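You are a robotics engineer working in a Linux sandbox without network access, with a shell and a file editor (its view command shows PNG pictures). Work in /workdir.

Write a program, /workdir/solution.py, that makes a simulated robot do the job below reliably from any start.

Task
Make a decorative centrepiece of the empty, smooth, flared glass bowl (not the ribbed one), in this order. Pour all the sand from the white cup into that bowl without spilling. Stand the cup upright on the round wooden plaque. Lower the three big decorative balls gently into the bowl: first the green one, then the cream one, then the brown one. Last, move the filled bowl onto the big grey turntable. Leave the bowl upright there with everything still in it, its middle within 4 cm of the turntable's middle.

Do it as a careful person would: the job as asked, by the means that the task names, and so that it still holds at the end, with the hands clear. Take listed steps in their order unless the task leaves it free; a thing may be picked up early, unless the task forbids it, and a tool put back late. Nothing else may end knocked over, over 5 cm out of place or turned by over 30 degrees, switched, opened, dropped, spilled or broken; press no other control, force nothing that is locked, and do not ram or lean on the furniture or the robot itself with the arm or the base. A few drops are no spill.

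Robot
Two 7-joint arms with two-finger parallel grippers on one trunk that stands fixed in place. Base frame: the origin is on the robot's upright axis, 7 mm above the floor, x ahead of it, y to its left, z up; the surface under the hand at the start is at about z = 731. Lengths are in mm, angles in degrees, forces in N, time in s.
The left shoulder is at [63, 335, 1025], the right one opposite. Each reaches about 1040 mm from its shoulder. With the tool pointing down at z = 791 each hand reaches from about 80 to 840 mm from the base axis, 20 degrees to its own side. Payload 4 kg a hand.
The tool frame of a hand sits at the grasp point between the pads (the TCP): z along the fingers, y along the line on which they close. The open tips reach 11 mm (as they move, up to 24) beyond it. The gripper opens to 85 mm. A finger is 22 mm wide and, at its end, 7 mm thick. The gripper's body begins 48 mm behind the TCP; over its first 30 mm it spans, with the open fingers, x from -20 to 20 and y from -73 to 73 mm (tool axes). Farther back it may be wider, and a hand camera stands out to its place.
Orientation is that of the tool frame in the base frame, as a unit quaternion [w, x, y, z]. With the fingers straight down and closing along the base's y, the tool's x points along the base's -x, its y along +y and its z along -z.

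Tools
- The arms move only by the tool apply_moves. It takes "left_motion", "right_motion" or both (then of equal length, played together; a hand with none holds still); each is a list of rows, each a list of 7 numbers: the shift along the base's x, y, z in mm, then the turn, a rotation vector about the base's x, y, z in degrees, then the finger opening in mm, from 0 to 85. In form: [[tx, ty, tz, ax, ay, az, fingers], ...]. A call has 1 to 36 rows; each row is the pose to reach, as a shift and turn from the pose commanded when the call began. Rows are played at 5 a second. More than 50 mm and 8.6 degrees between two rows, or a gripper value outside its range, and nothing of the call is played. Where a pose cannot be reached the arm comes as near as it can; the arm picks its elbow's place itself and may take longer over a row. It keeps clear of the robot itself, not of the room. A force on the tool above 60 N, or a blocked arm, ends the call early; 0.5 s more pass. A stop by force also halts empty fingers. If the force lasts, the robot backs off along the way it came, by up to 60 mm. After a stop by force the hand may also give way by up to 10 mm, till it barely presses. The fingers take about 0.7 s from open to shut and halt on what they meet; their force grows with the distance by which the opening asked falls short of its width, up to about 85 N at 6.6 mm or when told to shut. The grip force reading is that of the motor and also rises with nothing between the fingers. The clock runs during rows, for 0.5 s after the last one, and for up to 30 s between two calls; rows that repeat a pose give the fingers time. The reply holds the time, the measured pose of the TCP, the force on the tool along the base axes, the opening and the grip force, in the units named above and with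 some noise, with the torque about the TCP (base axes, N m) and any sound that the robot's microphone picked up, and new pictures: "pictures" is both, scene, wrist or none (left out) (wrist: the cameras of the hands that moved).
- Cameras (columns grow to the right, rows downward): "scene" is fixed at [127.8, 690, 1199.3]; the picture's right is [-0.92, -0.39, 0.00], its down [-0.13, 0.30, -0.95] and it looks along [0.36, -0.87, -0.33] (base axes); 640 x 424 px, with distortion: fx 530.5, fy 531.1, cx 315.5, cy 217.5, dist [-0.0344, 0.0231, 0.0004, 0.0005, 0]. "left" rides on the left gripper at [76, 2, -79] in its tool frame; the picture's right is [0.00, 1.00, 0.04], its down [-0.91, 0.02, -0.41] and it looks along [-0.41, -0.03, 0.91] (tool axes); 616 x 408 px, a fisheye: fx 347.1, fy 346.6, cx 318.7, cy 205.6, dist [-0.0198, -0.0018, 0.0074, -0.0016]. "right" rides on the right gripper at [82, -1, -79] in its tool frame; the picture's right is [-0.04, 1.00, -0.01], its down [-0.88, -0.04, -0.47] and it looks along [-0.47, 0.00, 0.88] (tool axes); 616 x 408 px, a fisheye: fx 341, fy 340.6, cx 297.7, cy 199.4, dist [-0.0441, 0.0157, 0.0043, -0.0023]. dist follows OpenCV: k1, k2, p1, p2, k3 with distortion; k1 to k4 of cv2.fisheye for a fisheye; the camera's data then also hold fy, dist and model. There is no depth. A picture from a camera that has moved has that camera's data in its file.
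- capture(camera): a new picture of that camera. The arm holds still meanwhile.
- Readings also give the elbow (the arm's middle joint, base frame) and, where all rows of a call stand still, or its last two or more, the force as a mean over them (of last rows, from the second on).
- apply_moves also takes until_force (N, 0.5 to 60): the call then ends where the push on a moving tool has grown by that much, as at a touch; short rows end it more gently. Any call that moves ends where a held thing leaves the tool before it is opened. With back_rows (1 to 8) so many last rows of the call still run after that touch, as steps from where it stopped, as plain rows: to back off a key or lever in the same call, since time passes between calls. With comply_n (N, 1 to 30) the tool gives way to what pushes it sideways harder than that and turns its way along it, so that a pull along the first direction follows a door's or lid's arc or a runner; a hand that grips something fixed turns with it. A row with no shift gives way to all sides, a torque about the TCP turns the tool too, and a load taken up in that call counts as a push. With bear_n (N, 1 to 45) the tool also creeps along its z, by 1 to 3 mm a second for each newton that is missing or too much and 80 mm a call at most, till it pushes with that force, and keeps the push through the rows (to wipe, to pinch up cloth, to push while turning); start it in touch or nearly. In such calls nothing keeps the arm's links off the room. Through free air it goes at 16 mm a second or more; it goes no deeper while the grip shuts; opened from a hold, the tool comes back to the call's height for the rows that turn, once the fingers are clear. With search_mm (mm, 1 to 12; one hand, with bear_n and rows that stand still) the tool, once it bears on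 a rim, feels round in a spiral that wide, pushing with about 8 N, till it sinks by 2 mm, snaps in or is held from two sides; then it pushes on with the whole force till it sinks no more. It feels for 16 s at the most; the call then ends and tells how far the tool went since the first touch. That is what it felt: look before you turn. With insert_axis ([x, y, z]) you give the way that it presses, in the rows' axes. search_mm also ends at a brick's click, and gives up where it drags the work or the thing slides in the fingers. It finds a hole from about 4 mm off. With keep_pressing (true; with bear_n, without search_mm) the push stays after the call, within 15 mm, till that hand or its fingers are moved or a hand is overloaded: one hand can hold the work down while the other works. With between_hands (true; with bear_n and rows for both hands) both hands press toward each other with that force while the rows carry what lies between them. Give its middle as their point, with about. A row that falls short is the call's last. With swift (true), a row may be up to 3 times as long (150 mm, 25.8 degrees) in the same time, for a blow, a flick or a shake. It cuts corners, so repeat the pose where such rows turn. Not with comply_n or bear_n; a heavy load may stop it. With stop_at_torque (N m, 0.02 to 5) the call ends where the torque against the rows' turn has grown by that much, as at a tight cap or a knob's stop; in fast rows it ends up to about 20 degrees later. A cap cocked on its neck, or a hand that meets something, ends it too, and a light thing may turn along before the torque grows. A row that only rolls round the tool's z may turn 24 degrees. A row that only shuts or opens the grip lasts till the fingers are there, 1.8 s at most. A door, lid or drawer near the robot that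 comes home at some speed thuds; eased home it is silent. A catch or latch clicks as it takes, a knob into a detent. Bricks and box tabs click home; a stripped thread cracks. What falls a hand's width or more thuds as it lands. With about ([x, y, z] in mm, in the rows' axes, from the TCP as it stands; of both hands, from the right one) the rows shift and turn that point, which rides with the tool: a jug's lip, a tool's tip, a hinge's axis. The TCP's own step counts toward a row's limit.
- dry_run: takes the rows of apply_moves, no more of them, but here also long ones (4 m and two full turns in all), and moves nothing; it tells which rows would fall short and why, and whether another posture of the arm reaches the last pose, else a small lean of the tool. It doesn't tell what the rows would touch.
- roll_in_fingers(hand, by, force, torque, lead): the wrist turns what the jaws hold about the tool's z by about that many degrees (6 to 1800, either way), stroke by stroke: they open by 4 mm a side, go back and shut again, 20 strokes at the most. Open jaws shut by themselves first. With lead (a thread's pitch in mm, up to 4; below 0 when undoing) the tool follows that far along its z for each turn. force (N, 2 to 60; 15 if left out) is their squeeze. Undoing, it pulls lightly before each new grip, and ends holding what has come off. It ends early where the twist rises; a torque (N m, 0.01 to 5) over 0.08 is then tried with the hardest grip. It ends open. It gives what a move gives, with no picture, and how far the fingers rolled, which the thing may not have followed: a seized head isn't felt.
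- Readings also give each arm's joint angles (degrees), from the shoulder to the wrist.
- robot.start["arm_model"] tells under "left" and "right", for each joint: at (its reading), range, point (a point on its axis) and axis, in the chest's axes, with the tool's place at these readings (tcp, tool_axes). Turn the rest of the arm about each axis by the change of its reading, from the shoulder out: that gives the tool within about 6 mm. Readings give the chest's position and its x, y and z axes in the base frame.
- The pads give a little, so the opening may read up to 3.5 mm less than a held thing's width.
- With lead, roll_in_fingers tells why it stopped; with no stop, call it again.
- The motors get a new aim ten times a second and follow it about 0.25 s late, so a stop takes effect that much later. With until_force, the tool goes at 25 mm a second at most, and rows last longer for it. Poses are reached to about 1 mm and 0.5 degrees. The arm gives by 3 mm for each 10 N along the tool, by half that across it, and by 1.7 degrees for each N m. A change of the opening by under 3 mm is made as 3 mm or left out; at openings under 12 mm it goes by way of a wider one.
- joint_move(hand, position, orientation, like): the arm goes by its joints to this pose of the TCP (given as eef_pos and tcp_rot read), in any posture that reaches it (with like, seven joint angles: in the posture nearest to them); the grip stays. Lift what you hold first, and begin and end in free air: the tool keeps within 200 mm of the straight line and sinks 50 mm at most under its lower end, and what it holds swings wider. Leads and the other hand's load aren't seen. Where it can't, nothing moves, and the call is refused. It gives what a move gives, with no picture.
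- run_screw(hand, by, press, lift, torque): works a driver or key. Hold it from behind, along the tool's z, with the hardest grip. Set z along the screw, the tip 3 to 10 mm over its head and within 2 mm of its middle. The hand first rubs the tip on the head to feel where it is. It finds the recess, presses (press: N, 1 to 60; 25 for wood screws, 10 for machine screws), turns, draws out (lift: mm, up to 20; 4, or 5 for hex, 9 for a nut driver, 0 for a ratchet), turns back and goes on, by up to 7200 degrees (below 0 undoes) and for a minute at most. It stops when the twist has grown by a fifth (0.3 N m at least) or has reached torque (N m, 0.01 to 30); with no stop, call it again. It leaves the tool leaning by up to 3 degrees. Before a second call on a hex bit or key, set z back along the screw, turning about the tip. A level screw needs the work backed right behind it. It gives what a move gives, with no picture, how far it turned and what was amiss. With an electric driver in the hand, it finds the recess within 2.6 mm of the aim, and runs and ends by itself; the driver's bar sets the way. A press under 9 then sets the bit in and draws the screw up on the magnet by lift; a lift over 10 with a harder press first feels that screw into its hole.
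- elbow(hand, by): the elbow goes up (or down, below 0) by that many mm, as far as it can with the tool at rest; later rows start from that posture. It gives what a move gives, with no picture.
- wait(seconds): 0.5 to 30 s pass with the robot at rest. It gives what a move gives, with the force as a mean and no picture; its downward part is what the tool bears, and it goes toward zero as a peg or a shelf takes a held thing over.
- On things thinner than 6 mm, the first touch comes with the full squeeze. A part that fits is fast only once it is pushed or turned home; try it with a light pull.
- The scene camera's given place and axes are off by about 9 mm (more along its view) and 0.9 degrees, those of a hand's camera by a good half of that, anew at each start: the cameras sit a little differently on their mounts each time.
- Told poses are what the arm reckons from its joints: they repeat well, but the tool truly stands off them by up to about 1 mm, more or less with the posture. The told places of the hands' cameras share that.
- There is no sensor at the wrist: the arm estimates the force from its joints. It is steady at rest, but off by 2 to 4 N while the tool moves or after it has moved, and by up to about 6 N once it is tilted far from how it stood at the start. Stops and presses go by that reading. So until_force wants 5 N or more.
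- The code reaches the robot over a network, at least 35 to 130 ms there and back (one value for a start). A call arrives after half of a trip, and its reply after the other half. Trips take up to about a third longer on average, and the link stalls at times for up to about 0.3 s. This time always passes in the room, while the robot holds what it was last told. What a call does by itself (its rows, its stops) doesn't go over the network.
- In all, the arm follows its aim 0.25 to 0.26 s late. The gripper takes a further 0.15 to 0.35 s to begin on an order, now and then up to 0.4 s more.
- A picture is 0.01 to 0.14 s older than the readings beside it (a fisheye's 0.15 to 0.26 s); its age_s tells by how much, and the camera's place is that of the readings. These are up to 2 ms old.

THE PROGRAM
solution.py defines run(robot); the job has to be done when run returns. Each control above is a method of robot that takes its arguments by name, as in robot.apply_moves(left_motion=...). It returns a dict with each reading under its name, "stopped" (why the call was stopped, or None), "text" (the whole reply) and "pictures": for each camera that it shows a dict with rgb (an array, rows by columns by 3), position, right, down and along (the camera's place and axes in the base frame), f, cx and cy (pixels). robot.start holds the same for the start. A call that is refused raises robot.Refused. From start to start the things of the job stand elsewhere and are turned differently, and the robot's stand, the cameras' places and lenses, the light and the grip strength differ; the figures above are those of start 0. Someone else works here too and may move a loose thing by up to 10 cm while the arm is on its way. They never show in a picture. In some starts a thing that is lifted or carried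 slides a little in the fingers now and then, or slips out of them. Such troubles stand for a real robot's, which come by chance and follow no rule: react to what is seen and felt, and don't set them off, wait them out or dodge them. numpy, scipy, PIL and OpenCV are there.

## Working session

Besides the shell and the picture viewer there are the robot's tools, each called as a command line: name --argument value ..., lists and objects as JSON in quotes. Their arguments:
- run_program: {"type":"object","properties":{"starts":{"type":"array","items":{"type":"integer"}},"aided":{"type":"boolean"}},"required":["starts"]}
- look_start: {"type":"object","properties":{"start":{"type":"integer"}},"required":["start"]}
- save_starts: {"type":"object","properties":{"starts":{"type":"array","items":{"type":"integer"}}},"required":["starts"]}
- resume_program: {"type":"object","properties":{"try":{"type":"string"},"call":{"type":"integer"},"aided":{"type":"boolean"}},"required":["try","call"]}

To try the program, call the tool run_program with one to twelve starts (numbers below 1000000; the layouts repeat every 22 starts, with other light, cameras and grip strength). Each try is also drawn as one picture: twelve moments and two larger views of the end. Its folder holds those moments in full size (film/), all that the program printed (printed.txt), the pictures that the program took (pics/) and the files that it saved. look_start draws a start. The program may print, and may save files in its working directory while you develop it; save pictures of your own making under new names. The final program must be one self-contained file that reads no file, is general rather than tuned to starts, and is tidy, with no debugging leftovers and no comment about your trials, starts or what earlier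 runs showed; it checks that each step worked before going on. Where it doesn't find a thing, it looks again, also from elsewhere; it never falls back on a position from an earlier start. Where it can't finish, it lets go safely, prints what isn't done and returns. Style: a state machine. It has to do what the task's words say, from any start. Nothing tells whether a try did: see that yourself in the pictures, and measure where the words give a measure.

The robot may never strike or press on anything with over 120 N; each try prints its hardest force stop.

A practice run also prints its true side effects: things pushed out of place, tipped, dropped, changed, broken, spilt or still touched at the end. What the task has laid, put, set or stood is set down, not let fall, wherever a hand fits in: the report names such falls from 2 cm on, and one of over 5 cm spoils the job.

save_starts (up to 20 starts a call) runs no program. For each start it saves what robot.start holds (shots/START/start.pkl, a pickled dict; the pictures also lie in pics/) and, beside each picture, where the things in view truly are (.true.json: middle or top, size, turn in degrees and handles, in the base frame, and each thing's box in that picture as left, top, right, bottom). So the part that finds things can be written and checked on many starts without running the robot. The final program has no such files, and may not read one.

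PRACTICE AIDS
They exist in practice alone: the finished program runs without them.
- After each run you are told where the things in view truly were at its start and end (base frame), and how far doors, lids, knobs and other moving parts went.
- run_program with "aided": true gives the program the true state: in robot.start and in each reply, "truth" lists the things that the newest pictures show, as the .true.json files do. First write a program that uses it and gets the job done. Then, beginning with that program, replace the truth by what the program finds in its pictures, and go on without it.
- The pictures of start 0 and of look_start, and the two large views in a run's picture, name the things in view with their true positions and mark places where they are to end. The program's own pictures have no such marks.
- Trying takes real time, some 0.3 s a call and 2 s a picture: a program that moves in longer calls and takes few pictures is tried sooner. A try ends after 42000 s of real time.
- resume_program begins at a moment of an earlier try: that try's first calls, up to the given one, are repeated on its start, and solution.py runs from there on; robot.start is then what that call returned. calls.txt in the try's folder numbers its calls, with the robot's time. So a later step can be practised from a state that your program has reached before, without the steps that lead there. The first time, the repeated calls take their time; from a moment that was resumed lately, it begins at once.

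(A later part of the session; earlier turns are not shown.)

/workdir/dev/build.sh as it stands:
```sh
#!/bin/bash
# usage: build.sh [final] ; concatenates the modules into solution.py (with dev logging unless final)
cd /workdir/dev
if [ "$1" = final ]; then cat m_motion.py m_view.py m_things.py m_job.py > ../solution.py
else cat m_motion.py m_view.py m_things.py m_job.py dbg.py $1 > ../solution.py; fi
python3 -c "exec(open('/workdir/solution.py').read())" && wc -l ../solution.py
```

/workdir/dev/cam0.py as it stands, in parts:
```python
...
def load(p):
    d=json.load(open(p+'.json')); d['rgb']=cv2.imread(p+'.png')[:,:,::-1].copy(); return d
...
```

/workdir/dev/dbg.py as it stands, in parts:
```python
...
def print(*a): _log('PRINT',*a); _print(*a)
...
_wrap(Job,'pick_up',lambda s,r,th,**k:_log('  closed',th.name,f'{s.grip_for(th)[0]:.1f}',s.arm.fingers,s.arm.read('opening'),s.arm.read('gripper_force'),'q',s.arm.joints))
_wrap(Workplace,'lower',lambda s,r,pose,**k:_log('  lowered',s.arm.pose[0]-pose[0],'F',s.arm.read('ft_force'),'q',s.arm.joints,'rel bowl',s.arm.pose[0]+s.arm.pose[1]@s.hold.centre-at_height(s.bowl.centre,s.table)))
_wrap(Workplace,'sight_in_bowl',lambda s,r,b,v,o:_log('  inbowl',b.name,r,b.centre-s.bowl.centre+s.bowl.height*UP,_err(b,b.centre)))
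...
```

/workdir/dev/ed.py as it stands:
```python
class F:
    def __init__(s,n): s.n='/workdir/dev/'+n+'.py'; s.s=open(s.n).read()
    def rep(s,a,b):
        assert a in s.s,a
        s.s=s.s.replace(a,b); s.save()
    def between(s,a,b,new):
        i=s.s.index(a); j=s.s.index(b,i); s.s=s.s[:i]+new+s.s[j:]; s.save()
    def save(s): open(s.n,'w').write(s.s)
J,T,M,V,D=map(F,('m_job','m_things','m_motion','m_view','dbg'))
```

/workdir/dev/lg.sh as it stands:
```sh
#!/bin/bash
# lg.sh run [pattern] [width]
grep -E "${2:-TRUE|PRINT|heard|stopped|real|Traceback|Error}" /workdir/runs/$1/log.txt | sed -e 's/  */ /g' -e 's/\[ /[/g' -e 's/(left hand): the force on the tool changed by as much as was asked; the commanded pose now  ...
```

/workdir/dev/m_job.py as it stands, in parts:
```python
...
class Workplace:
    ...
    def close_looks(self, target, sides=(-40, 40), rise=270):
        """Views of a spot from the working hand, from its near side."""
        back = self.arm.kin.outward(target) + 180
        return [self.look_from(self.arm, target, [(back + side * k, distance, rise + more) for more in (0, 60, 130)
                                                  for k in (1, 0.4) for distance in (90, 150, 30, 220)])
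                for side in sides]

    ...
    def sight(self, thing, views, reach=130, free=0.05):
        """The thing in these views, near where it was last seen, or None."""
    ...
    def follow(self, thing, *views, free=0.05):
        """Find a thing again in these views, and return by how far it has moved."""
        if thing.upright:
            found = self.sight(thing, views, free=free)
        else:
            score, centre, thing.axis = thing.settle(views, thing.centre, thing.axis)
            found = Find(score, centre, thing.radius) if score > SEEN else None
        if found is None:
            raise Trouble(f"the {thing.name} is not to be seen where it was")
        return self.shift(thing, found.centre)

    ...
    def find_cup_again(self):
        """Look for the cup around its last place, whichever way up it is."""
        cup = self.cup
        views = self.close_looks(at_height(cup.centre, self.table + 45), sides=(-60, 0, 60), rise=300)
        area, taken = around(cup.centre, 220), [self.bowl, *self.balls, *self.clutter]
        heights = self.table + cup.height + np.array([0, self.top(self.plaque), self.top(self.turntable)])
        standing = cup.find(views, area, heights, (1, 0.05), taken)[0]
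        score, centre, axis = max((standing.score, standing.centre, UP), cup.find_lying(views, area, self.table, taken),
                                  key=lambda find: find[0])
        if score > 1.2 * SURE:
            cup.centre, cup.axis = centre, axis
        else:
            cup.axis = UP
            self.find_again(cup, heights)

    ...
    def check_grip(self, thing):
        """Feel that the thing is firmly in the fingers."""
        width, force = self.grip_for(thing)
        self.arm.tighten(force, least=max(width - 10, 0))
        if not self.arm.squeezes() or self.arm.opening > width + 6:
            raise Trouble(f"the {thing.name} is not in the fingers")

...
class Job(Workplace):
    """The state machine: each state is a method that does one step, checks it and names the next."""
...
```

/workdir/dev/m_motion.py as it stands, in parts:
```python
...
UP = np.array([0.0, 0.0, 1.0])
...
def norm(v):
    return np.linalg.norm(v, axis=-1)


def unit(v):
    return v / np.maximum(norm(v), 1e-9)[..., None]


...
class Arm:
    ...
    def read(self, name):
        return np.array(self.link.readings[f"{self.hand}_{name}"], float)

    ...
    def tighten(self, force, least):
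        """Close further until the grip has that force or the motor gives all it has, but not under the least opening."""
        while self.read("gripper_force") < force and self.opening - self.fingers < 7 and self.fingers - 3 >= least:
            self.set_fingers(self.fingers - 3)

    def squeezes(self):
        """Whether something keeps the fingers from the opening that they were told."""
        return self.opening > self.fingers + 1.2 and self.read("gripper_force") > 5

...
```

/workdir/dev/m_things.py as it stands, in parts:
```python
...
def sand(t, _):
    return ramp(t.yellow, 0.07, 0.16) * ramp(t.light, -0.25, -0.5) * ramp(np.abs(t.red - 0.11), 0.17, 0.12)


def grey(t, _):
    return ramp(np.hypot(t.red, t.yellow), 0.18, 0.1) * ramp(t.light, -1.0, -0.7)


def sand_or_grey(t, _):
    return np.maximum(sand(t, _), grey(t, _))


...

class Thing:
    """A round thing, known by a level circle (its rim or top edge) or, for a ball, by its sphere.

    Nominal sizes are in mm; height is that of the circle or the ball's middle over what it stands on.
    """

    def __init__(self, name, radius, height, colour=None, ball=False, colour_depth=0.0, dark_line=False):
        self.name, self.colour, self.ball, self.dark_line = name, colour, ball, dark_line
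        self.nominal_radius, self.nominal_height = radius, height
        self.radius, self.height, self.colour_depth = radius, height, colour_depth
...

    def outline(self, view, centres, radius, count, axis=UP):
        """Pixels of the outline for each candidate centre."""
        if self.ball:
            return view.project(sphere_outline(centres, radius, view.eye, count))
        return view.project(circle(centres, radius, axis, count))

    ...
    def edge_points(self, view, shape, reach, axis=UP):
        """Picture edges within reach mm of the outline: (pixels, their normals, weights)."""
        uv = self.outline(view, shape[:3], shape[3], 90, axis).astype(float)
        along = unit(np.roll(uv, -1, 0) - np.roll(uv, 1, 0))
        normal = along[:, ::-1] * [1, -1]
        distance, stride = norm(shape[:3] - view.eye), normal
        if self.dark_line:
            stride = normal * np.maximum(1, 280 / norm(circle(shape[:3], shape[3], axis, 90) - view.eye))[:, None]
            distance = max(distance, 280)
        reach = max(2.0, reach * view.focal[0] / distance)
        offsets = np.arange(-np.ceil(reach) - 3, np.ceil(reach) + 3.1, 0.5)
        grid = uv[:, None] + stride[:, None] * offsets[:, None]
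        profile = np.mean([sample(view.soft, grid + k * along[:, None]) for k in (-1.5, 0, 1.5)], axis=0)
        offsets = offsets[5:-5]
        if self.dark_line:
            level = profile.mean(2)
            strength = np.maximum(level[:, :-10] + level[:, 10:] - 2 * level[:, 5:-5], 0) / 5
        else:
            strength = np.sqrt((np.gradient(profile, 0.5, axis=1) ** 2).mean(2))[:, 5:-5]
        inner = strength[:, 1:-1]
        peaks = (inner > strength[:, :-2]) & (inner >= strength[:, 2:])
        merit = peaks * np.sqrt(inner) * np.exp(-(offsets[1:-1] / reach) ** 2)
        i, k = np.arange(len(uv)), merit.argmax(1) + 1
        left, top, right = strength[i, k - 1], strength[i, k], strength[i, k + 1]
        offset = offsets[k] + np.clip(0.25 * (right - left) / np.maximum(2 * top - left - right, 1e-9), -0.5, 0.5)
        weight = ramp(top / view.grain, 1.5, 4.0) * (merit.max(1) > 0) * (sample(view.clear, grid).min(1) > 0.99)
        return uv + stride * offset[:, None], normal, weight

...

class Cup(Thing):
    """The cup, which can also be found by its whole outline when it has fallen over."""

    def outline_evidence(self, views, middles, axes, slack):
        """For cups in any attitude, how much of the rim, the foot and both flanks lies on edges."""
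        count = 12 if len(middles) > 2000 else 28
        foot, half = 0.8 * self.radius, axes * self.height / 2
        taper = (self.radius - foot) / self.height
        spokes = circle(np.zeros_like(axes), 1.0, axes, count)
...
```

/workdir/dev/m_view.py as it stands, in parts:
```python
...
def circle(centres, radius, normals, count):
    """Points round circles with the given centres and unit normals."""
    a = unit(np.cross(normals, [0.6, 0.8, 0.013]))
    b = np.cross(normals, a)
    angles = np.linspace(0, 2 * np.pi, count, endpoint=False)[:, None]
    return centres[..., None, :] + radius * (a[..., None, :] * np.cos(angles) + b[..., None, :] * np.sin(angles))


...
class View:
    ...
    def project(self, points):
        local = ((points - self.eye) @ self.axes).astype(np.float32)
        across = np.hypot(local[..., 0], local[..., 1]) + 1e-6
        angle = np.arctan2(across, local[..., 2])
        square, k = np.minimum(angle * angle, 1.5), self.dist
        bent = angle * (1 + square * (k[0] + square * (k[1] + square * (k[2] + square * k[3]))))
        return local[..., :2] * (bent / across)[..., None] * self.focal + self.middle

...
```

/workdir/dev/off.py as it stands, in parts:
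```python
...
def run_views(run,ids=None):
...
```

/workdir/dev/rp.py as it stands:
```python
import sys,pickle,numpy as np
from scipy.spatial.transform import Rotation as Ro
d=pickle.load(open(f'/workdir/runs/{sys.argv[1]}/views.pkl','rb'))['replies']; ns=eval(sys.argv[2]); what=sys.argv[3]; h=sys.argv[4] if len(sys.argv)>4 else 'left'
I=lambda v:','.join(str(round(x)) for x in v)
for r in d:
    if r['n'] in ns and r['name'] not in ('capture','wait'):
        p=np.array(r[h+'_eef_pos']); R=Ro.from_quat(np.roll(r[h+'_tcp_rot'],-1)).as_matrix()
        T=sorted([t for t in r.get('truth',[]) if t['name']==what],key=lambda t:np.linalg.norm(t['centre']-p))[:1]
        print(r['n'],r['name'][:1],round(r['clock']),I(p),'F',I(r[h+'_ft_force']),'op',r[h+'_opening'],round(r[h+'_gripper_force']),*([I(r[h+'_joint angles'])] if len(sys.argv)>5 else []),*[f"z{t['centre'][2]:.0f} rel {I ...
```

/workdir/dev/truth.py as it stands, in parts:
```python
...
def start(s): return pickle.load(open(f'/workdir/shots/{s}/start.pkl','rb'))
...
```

```bash
cd /workdir/dev && python3 - <<'E'
from ed import *
i=T.s.index('class Thing'); j=T.s.index('class Cup')
T.s=T.s[:i]+T.s[i:j].replace('axis=UP)','axis=None)')+T.s[j:]; T.save()
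T.rep('return view.project(circle(centres, radius, axis, count))','return view.project(circle(centres, radius, self.axis if axis is None else axis, count))')
T.rep('''            stride = normal * np.maximum(1, 280 / norm(circle(shape[:3], shape[3], axis, 90) - view.eye))[:, None]
''','''            rim = circle(shape[:3], shape[3], self.axis if axis is None else axis, 90)
            stride = normal * np.maximum(1, 280 / norm(rim - view.eye))[:, None]
''')
T.rep('known by a level circle','known by a circle')
T.rep('''    return np.maximum(sand(t, _), grey(t, _))''','''    return np.maximum(sand(t, _), grey(t._replace(light=t.light + 0.7), _))''')
J.between('''        if thing.upright:
            found''','''        if found is None:''','''        found = self.sight(thing, views, free=free)
''')
J.rep('''        cup = self.cup
        views = self.close_looks(at''','''        cup = self.cup
        cup.axis = UP
        views = self.close_looks(at''')
J.rep('''            cup.axis = UP
            self.find_again''','''            self.find_again''')
E
cat > t9.py <<'E'
from off import *
f='/workdir/dev/m_job.py'; exec(compile(open(f).read(),f,'exec'))
V=run_views('015_start3',(5,6))
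class R: start=start(3)
j=Job(R); c=j.cup; c.radius,c.height=38.5,90; c.colour,c.colour_depth=sand_or_grey,0; c.axis=unit(np.array([30.7,-47.5,7.1])); c.centre=np.array([608.4,-276.9,841.2])+45*c.axis
for v in V.values():
    f=j.sight(c,[v],free=0.1); print(f.score,f.centre-c.centre)
E
python3 t9.py; ./build.sh hook.py
```

```text
0.7251951033418829 [ 0.2 -0.7  0. ]
0.6367136808793651 [ 1.  -1.7 -0. ]
1913 ../solution.py
```

resume_program --try "010_start3" --call 70 --aided true

```text
start 3: the program ran to its end; ended at 256 s after 50 calls; force stops 0; side effects: sand cup is still touched; sand cup was dropped, not set down; picture: runs/016_start3/film.png
truly, at the start (base frame, mm): sand cup middle [290.0, 545.0, 852.0], turned -24.0 degrees; flared bowl middle [724.0, 153.0, 857.0], turned -84.0 degrees; round wooden plaque middle [429.0, -296.0, 814.0], turned -10.0 degrees; decorative ball middle [539.0, 233.0, 843.0], turned 111.0 degrees; decorative ball middle [416.0, 81.0, 843.0], turned -75.0 degrees; decorative ball middle [557.0, -143.0, 843.0], turned 161.0 degrees; turntable top [749.0, -197.0, 836.0], turned -84.0 degrees
truly, at the end (base frame, mm): sand cup middle [430.0, -296.0, 867.0], turned 1.0 degrees; flared bowl middle [724.0, 153.0, 857.0], turned -84.0 degrees; round wooden plaque middle [429.0, -296.0, 814.0], turned -10.0 degrees; decorative ball middle [539.0, 233.0, 843.0], turned 111.0 degrees; decorative ball middle [416.0, 81.0, 843.0], turned -75.0 degrees; decorative ball middle [557.0, -143.0, 843.0], turned 161.0 degrees; turntable top [749.0, -197.0, 836.0], turned -84.0 degrees; turntable plate middle [749.0, -197.0, 831.0], turned to 0.1 degrees (shut 0.0, open 360.0); sanding block middle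 [673.0, -540.0, 823.0], turned 2.0 degrees; outlet switch middle [824.0, -473.0, 848.0], turned to 14.0 degrees (shut -14.0, open 14.0)
truly, parts that move: turntable plate turns from 0 (shut) to 360 (open) degrees: 0 at the start, 0 to 0.1 on the way, 0.1 at the end; outlet switch turns from -14 (shut) to 14 (open) degrees: 14 at the start, 14 to 14 on the way, 14 at the end
tion.py", line 1885, in g
    def g(self): _log('STATE',n); return f(self)
                                         ~^^^^^^
  File "solution.py", line 1513, in stand_cup
    if self.set_down(self.plaque, az):
       ~~~~~~~~~~~~~^^^^^^^^^^^^^^^^^
  File "solution.py", line 1365, in set_down
    self.lower(target(), beyond, force, tolerance=7)
    ~~~~~~~~~~^^^^^^^^^^^^^^^^^^^^^^^^^^^^^^^^^^^^^^
  File "solution.py", line 1836, in g
    r=f(self,*a,**k); after(self,r,*a,**k); return r
                      ~~~~~^^^^^^^^^^^^^^^
TypeError: <lambda>() takes 3 positional arguments but 5 were given
```

```bash
cd /workdir/dev && sed -i "s/_wrap(Workplace,'lower',lambda s,r,pose,\*\*k/_wrap(Workplace,'lower',lambda s,r,pose,*a,**k/" dbg.py && ./build.sh hook.py; ./lg.sh 016_start3 "TRUE|PRINT|dropped|plan|closed|held|!" 150 | head
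```

```text
1913 ../solution.py
[2 173s] ! apply_moves ['heard: thud'] [427.1 -289.6 996.6] [0.7 2.5 -0.3] 85.3
[2 173s] TRUE moved sand cup apply_moves [487. -354. 851.] by 148 tcp [427. -290. 997.]
[3 176s] TRUE moved sand cup joint_move [610. -277. 842.] by 145 tcp [427. -290. 996.]
[12 188s] dropped v [0, 1, 2] 0.65 [608.2 -277.1 842.1] [30.4 -47.7 7.3] err [-1.8 -0.1 -45.9] truetilt 83
[20 208s] plan grip the cup margin 34 clear 33 qend [-12. 39. -0. 70. -29. 78. -31.] 0.0s
[32 226s] closed white cup 73.0 69.54925155452513 74.1 20.3 q [-13.6 45.7 -2.4 77.5 -29.8 64.7 -24.5]
[33 228s] plan turn the cup upright margin 17 clear 30 qend [47. 42. 1. 116. 55. 71. -158.] 0.2s
[35 238s] plan stand the cup on the plaque margin 17 clear 28 qend [48. 42. 2. 116. 54. 71. -158.] 0.1s
[43 248s] held white cup v [9, 10] 0.72 d [-2.9 1.5 1.3] tilt 2.6 err [-2.5 -1. -1.4] truetilt 2 op 74.1 20.1
[48 253s] held white cup v [11, 12] 0.73 d [0.4 -0.1 0.4] tilt 0.8 err [-0.5 -2.8 -0.8] truetilt 3 op 74.1 19.7
```

resume_program --try "010_start3" --call 70 --aided true

```text
start 3: the program ran to its end; ended at 538 s after 216 calls; force stops 0; side effects: sand cup was dropped, not set down; picture: runs/017_start3/film.png
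truly, at the start (base frame, mm): sand cup middle [290.0, 545.0, 852.0], turned -24.0 degrees; flared bowl middle [724.0, 153.0, 857.0], turned -84.0 degrees; round wooden plaque middle [429.0, -296.0, 814.0], turned -10.0 degrees; decorative ball middle [539.0, 233.0, 843.0], turned 111.0 degrees; decorative ball middle [416.0, 81.0, 843.0], turned -75.0 degrees; decorative ball middle [557.0, -143.0, 843.0], turned 161.0 degrees; turntable top [749.0, -197.0, 836.0], turned -84.0 degrees
truly, at the end (base frame, mm): sand cup middle [430.0, -292.0, 865.0], turned 1.0 degrees; flared bowl middle [749.0, -200.0, 885.0], turned -109.0 degrees; round wooden plaque middle [429.0, -296.0, 814.0], turned -10.0 degrees; decorative ball middle [745.0, -218.0, 884.0], turned 138.0 degrees; decorative ball middle [759.0, -161.0, 926.0], turned -145.0 degrees; decorative ball middle [792.0, -224.0, 938.0], turned 166.0 degrees; turntable top [749.0, -197.0, 836.0], turned -94.0 degrees
truly, parts that move: turntable plate turns from 0 (shut) to 360 (open) degrees: 0 at the start, -10 to 0.1 on the way, -10 at the end; outlet switch turns from -14 (shut) to 14 (open) degrees: 14 at the start, 14 to 14 on the way, 14 at the end; wire stand turns from 0 (shut) to 60 (open) degrees: 0.1 at the start, -0 to 0.1 on the way, -0 at the end; black can trigger turns from 0 (shut) to 17 (open) degrees: -0 at the start, -0 to -0 on the way, -0 at the end; loaded glue stick slides from 0 (shut) to 106 (open) mm: 31.7 at the start, 31.7 to 31.7 on the way, 31.7 at the end; glue gun trigger turns from 0 (shut) to 18 (open) degrees: -0 at the start, -0 to -0 on the way, -0 at the end
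The centrepiece is done; the bowl stands 4 mm from the turntable's middle.
```

resume_program --try "010_start3" --call 72 --aided true

```text
start 3: the program ran to its end; ended at 720 s after 313 calls; force stops 0; side effects: sand cup was dropped, not set down; picture: runs/018_start3/film.png
truly, at the start (base frame, mm): sand cup middle [290.0, 545.0, 852.0], turned -24.0 degrees; flared bowl middle [724.0, 153.0, 857.0], turned -84.0 degrees; round wooden plaque middle [429.0, -296.0, 814.0], turned -10.0 degrees; decorative ball middle [539.0, 233.0, 843.0], turned 111.0 degrees; decorative ball middle [416.0, 81.0, 843.0], turned -75.0 degrees; decorative ball middle [557.0, -143.0, 843.0], turned 161.0 degrees; turntable top [749.0, -197.0, 836.0], turned -84.0 degrees
truly, at the end (base frame, mm): sand cup middle [429.0, -294.0, 865.0], turned -4.0 degrees; flared bowl middle [751.0, -199.0, 885.0], turned -107.0 degrees; round wooden plaque middle [429.0, -296.0, 814.0], turned -11.0 degrees; decorative ball middle [749.0, -217.0, 884.0], turned 142.0 degrees; decorative ball middle [758.0, -160.0, 926.0], turned -138.0 degrees; decorative ball middle [795.0, -220.0, 938.0], turned 169.0 degrees; turntable top [749.0, -197.0, 836.0], turned -84.0 degrees
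truly, parts that move: turntable plate turns from 0 (shut) to 360 (open) degrees: 0 at the start, -0.5 to 0 on the way, -0.4 at the end; outlet switch turns from -14 (shut) to 14 (open) degrees: 14 at the start, 14 to 14 on the way, 14 at the end; wire stand turns from 0 (shut) to 60 (open) degrees: 0.1 at the start, -0 to 0.1 on the way, -0 at the end; glue gun trigger turns from 0 (shut) to 18 (open) degrees: -0 at the start, -0 to -0 on the way, -0 at the end; black can trigger turns from 0 (shut) to 17 (open) degrees: -0 at the start, -0 to -0 on the way, -0 at the end; loaded glue stick slides from 0 (shut) to 106 (open) mm: 31.7 at the start, 31.7 to 31.7 on the way, 31.7 at the end
STAND_CUP: stopped in row 6 (right hand): the held thing left the tool; the commanded pose is now the measured one
GRIP_BOWL: the flared bowl is not in the fingers
The centrepiece is done; the bowl stands 4 mm from the turntable's middle.
```

```bash
cd /workdir/dev && ./lg.sh 018_start3 "TRUE|PRINT|dropped|plan (grip the (cup|bowl)|turn|stand)|closed (white|fl)|held white|!" 180 | head -32; python3 rp.py 018_start3 'range(28,50)' 'sand cup' right
```

```text
[12 191s] dropped v [0, 1, 2] 0.70 [567.5 -216.5 839.3] [53.6 -18.2 6.8] err [-0.5 0.5 -45.7] truetilt 84
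[20 212s] plan grip the cup margin 11 clear 25 qend [-2. 47. -0. 54. -23. 97. -10.] 0.0s
[30 227s] plan grip the cup margin 17 clear 24 qend [-6. 45. -1. 63. -30. 92. 1.] 0.1s
[42 243s] closed white cup 73.0 69.54925155452513 74.1 19.8 q [-7.5 52.6 -2.6 67.5 -28.9 81. 6.7]
[43 245s] plan turn the cup upright margin 10 clear 30 qend [51. 38. 1. 128. 68. 64. -165.] 0.1s
[45 255s] plan stand the cup on the plaque margin 18 clear 28 qend [49. 42. 3. 116. 54. 70. -157.] 0.1s
[53 266s] held white cup v [12, 13] 0.72 d [-0.6 0.2 -2.4] tilt 3.4 err [-1.5 -1. -0.5] truetilt 1 op 74.1 20.0
[54 268s] ! apply_moves ['stopped in row 6 (right hand): the held thing left the tool'] [426.9 -293.2 916.7] [0.3 -0.5 -0.2] 68.7
[54 268s] TRUE slid white cup apply_moves [0.5 1.9 73.6] tilt 90 op 68.7 0.0
[54 268s] PRINT STAND_CUP: stopped in row 6 (right hand): the held thing left the tool; the commanded pose is now the measured one
[68 307s] dropped v [14, 15, 16] 0.68 [444.3 -352.9 853.4] [11.4 -55.6 4.7] err [-1.7 -0.9 -57.6] truetilt 84
[75 326s] plan grip the cup margin 30 clear 59 qend [-23. 24. -1. 92. -20. 80. -50.] 0.0s
[88 346s] closed white cup 73.0 69.54925155452513 74.8 21.4 q [-22.8 32.7 -0.3 100. -21.9 65.1 -43.9]
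[89 348s] plan turn the cup upright margin 17 clear 30 qend [47. 42. 1. 116. 55. 72. -158.] 0.1s
[90 354s] plan stand the cup on the plaque margin 17 clear 28 qend [48. 42. 2. 116. 54. 71. -158.] 0.1s
[98 364s] held white cup v [23, 24] 0.71 d [-2.4 0.7 0.1] tilt 2.4 err [-1.1 -0.6 -0.3] truetilt 1 op 74.8 21.2
[103 369s] held white cup v [25, 26] 0.75 d [0.1 -0.4 -0.2] tilt 1.6 err [-0.1 -2.2 -0.3] truetilt 2 op 74.8 21.7
[105 373s] ! apply_moves ['touch'] [426.1 -292.4 893.3] [0.3 -1.2 -0.4] 74.8
[142 436s] TRUE slid green ball apply_moves [-0.2 1.7 2.7] tilt 11 op 71.7 27.9
[223 563s] plan grip the bowl margin 38 clear 72 qend [36. 43. 0. 85. -0. 12. -89.] 0.0s
[236 584s] PRINT GRIP_BOWL: the flared bowl is not in the fingers
[237 586s] TRUE slid flared bowl wait [-0.1 -21.2 -6. ] tilt 1 op 3.7 42.6
[240 592s] ! apply_moves ['touch'] [650. 99.8 901.7] [-0.5 -0.2 -3.3] 3.7
[269 638s] plan grip the bowl margin 38 clear 72 qend [36. 43. 0. 85. -0. 13. -89.] 0.0s
[282 659s] closed flared bowl 3.0 0.0 3.1 42.2 q [37. 41.4 1.8 84.2 -5. 15.3 -85.7]
[294 679s] ! apply_moves ['touch'] [663.9 -215.3 925.6] [0. 1. -4.6] 3.1
[312 720s] PRINT The centrepiece is done; the bowl stands 4 mm from the turntable's middle.
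30 a 227 614,-261,997 F 0,0,0 op 85.3 0 z842 rel 8,23,166 t84
31 j 228 600,-272,990 F 0,0,2 op 85.3 0 z842 rel 16,33,156 t84
34 a 231 603,-266,905 F 1,0,1 op 85.3 0 z842 rel -15,-3,86 t84
37 a 237 587,-229,847 F 0,0,1 op 85.3 0 z842 rel -17,-3,15 t84
40 a 240 587,-229,848 F 0,-1,1 op 79.2 0 z842 rel -18,-1,15 t84
41 a 241 588,-230,848 F 0,-1,3 op 74.1 20 z841 rel -18,-1,17 t84
42 a 243 587,-229,873 F 0,0,0 op 74.1 20 z866 rel -18,-1,16 t84
43 a 245 587,-229,968 F 1,-1,-1 op 74.1 20 z961 rel -18,-1,16 t84
44 j 250 407,-277,908 F 3,2,-1 op 74.1 20 z894 rel -19,-1,15 t62
45 j 255 426,-291,976 F 0,-2,-4 op 74.1 19 z951 rel -19,-1,16 t1
46 j 261 426,-291,976 F 1,-1,-2 op 74.1 20 z951 rel -19,-1,16 t1
49 a 264 427,-290,984 F 0,-2,-2 op 74.1 20 z960 rel -19,-1,15 t1
```

```bash
cd /workdir/dev && python3 rp.py 018_start3 'list(range(228,246))+list(range(276,284))' 'flared bowl' right; python3 - <<'E'
import pickle
d=pickle.load(open(f'/workdir/runs/018_start3/views.pkl','rb'))['replies']
print(d[235]['text'][:900])
E
```

```text
230 a 575 650,101,899 F -1,-1,2 op 30.9 0 z857 rel 1,-43,89 t0
233 a 578 650,100,898 F 1,0,1 op 30.9 0 z857 rel 1,-45,90 t0
234 a 580 650,100,898 F 0,0,1 op 12.9 0 z857 rel 1,-45,90 t0
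235 a 581 650,99,900 F 1,2,3 op 3.7 42 z858 rel -1,-43,89 t1
236 a 584 651,99,925 F -2,-1,1 op 10.5 4 z864 rel -1,-21,99 t12
238 a 587 650,100,939 F 0,-1,-8 op 3.7 42 z894 rel -2,-42,93 t0
239 a 588 650,99,924 F 0,0,-7 op 3.7 42 z879 rel -1,-42,93 t0
240 a 592 650,100,902 F 0,0,-3 op 3.7 42 z858 rel -1,-43,93 t1
241 a 595 649,99,899 F 2,0,3 op 12.9 0 z857 rel -1,-44,92 t0
242 a 597 649,99,899 F 2,0,4 op 28.9 0 z857 rel -1,-44,92 t0
243 a 600 607,68,1012 F 0,0,1 op 28.9 0 z857 rel 1,-12,212 t0
244 a 602 607,68,1012 F 0,0,1 op 85.3 0 z857 rel 1,-12,212 t0
245 j 607 624,123,1099 F -1,0,-1 op 85.3 0 z857 rel -45,-10,260 t0
276 a 650 652,103,899 F -2,-2,3 op 30.3 0 z857 rel 1,-41,89 t0
279 a 652 649,101,897 F 1,0,2 op 30.3 0 z857 rel 1,-45,89 t0
280 a 654 650,101,897 F 1,0,2 op 12.2 0 z857 rel 1,-45,89 t0
281 a 656 650,101,899 F 2,0,4 op 3.1 42 z858 rel 0,-44,88 t1
282 a 659 650,100,917 F 0,0,-9 op 3.1 42 z876 rel 0,-44,88 t1
283 a 661 650,100,944 F -1,0,-8 op 3.1 42 z903 rel 0,-43,89 t1
clock: 584.2
left_eef_pos: [329.9, 560.6, 1197.4]
left_tcp_rot: [-0.016, 0.938, 0.344, 0.043]
left_ft_force: [0.9, 1.6, -1.7]
left_wrist_torque: [-0.43, 0.09, -0.2]
left_opening: 79.2
left_gripper_force: 0.0
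left_joint angles: [-37.9, 2.4, 2.9, 76.5, -0.1, 95.9, 0.5]
left_elbow: [70.9, 344.9, 1445.0]
right_eef_pos: [651.4, 99.4, 925.2]
right_tcp_rot: [-0.313, 0.834, -0.426, 0.158]
right_ft_force: [-1.8, -0.9, 1.1]
right_wrist_torque: [0.09, 0.29, 0.04]
right_opening: 10.5
right_gripper_force: 4.1
right_joint angles: [36.5, 40.6, 1.1, 85.5, -3.7, 13.0, -86.7]
right_elbow: [282.9, -172.0, 1344.0]
right joints allow a turn about the tool's z of: [140.0, -320.0]
chest position: [0.2, -0.1, 1024.8]
chest axes: [[1.0, 0.0, 0.0], [0.0, 1.0, 0.0], [0.0, 0.0, 1.0]]
```

```bash
cd /workdir/dev && python3 - <<'E'
from ed import *
M.rep('''self.opening > self.fingers + 1.2 and self.read("gripper_force") > 5''','''self.opening > self.fingers + 1.5''')
J.rep('''        self.arm.tighten(force, least=max(width - 10, 0))''','''        self.arm.tighten(force, least=max(width - (7 if self.hold and thing is self.cup else 10), 0))''')
E
./build.sh && python3 fake.py 0 'range(22,40,2)' 0 q & cd /workdir/dev; python3 fake.py 0 'range(23,40,2)' 0 q; wait
```

```text
1895 ../solution.py
```

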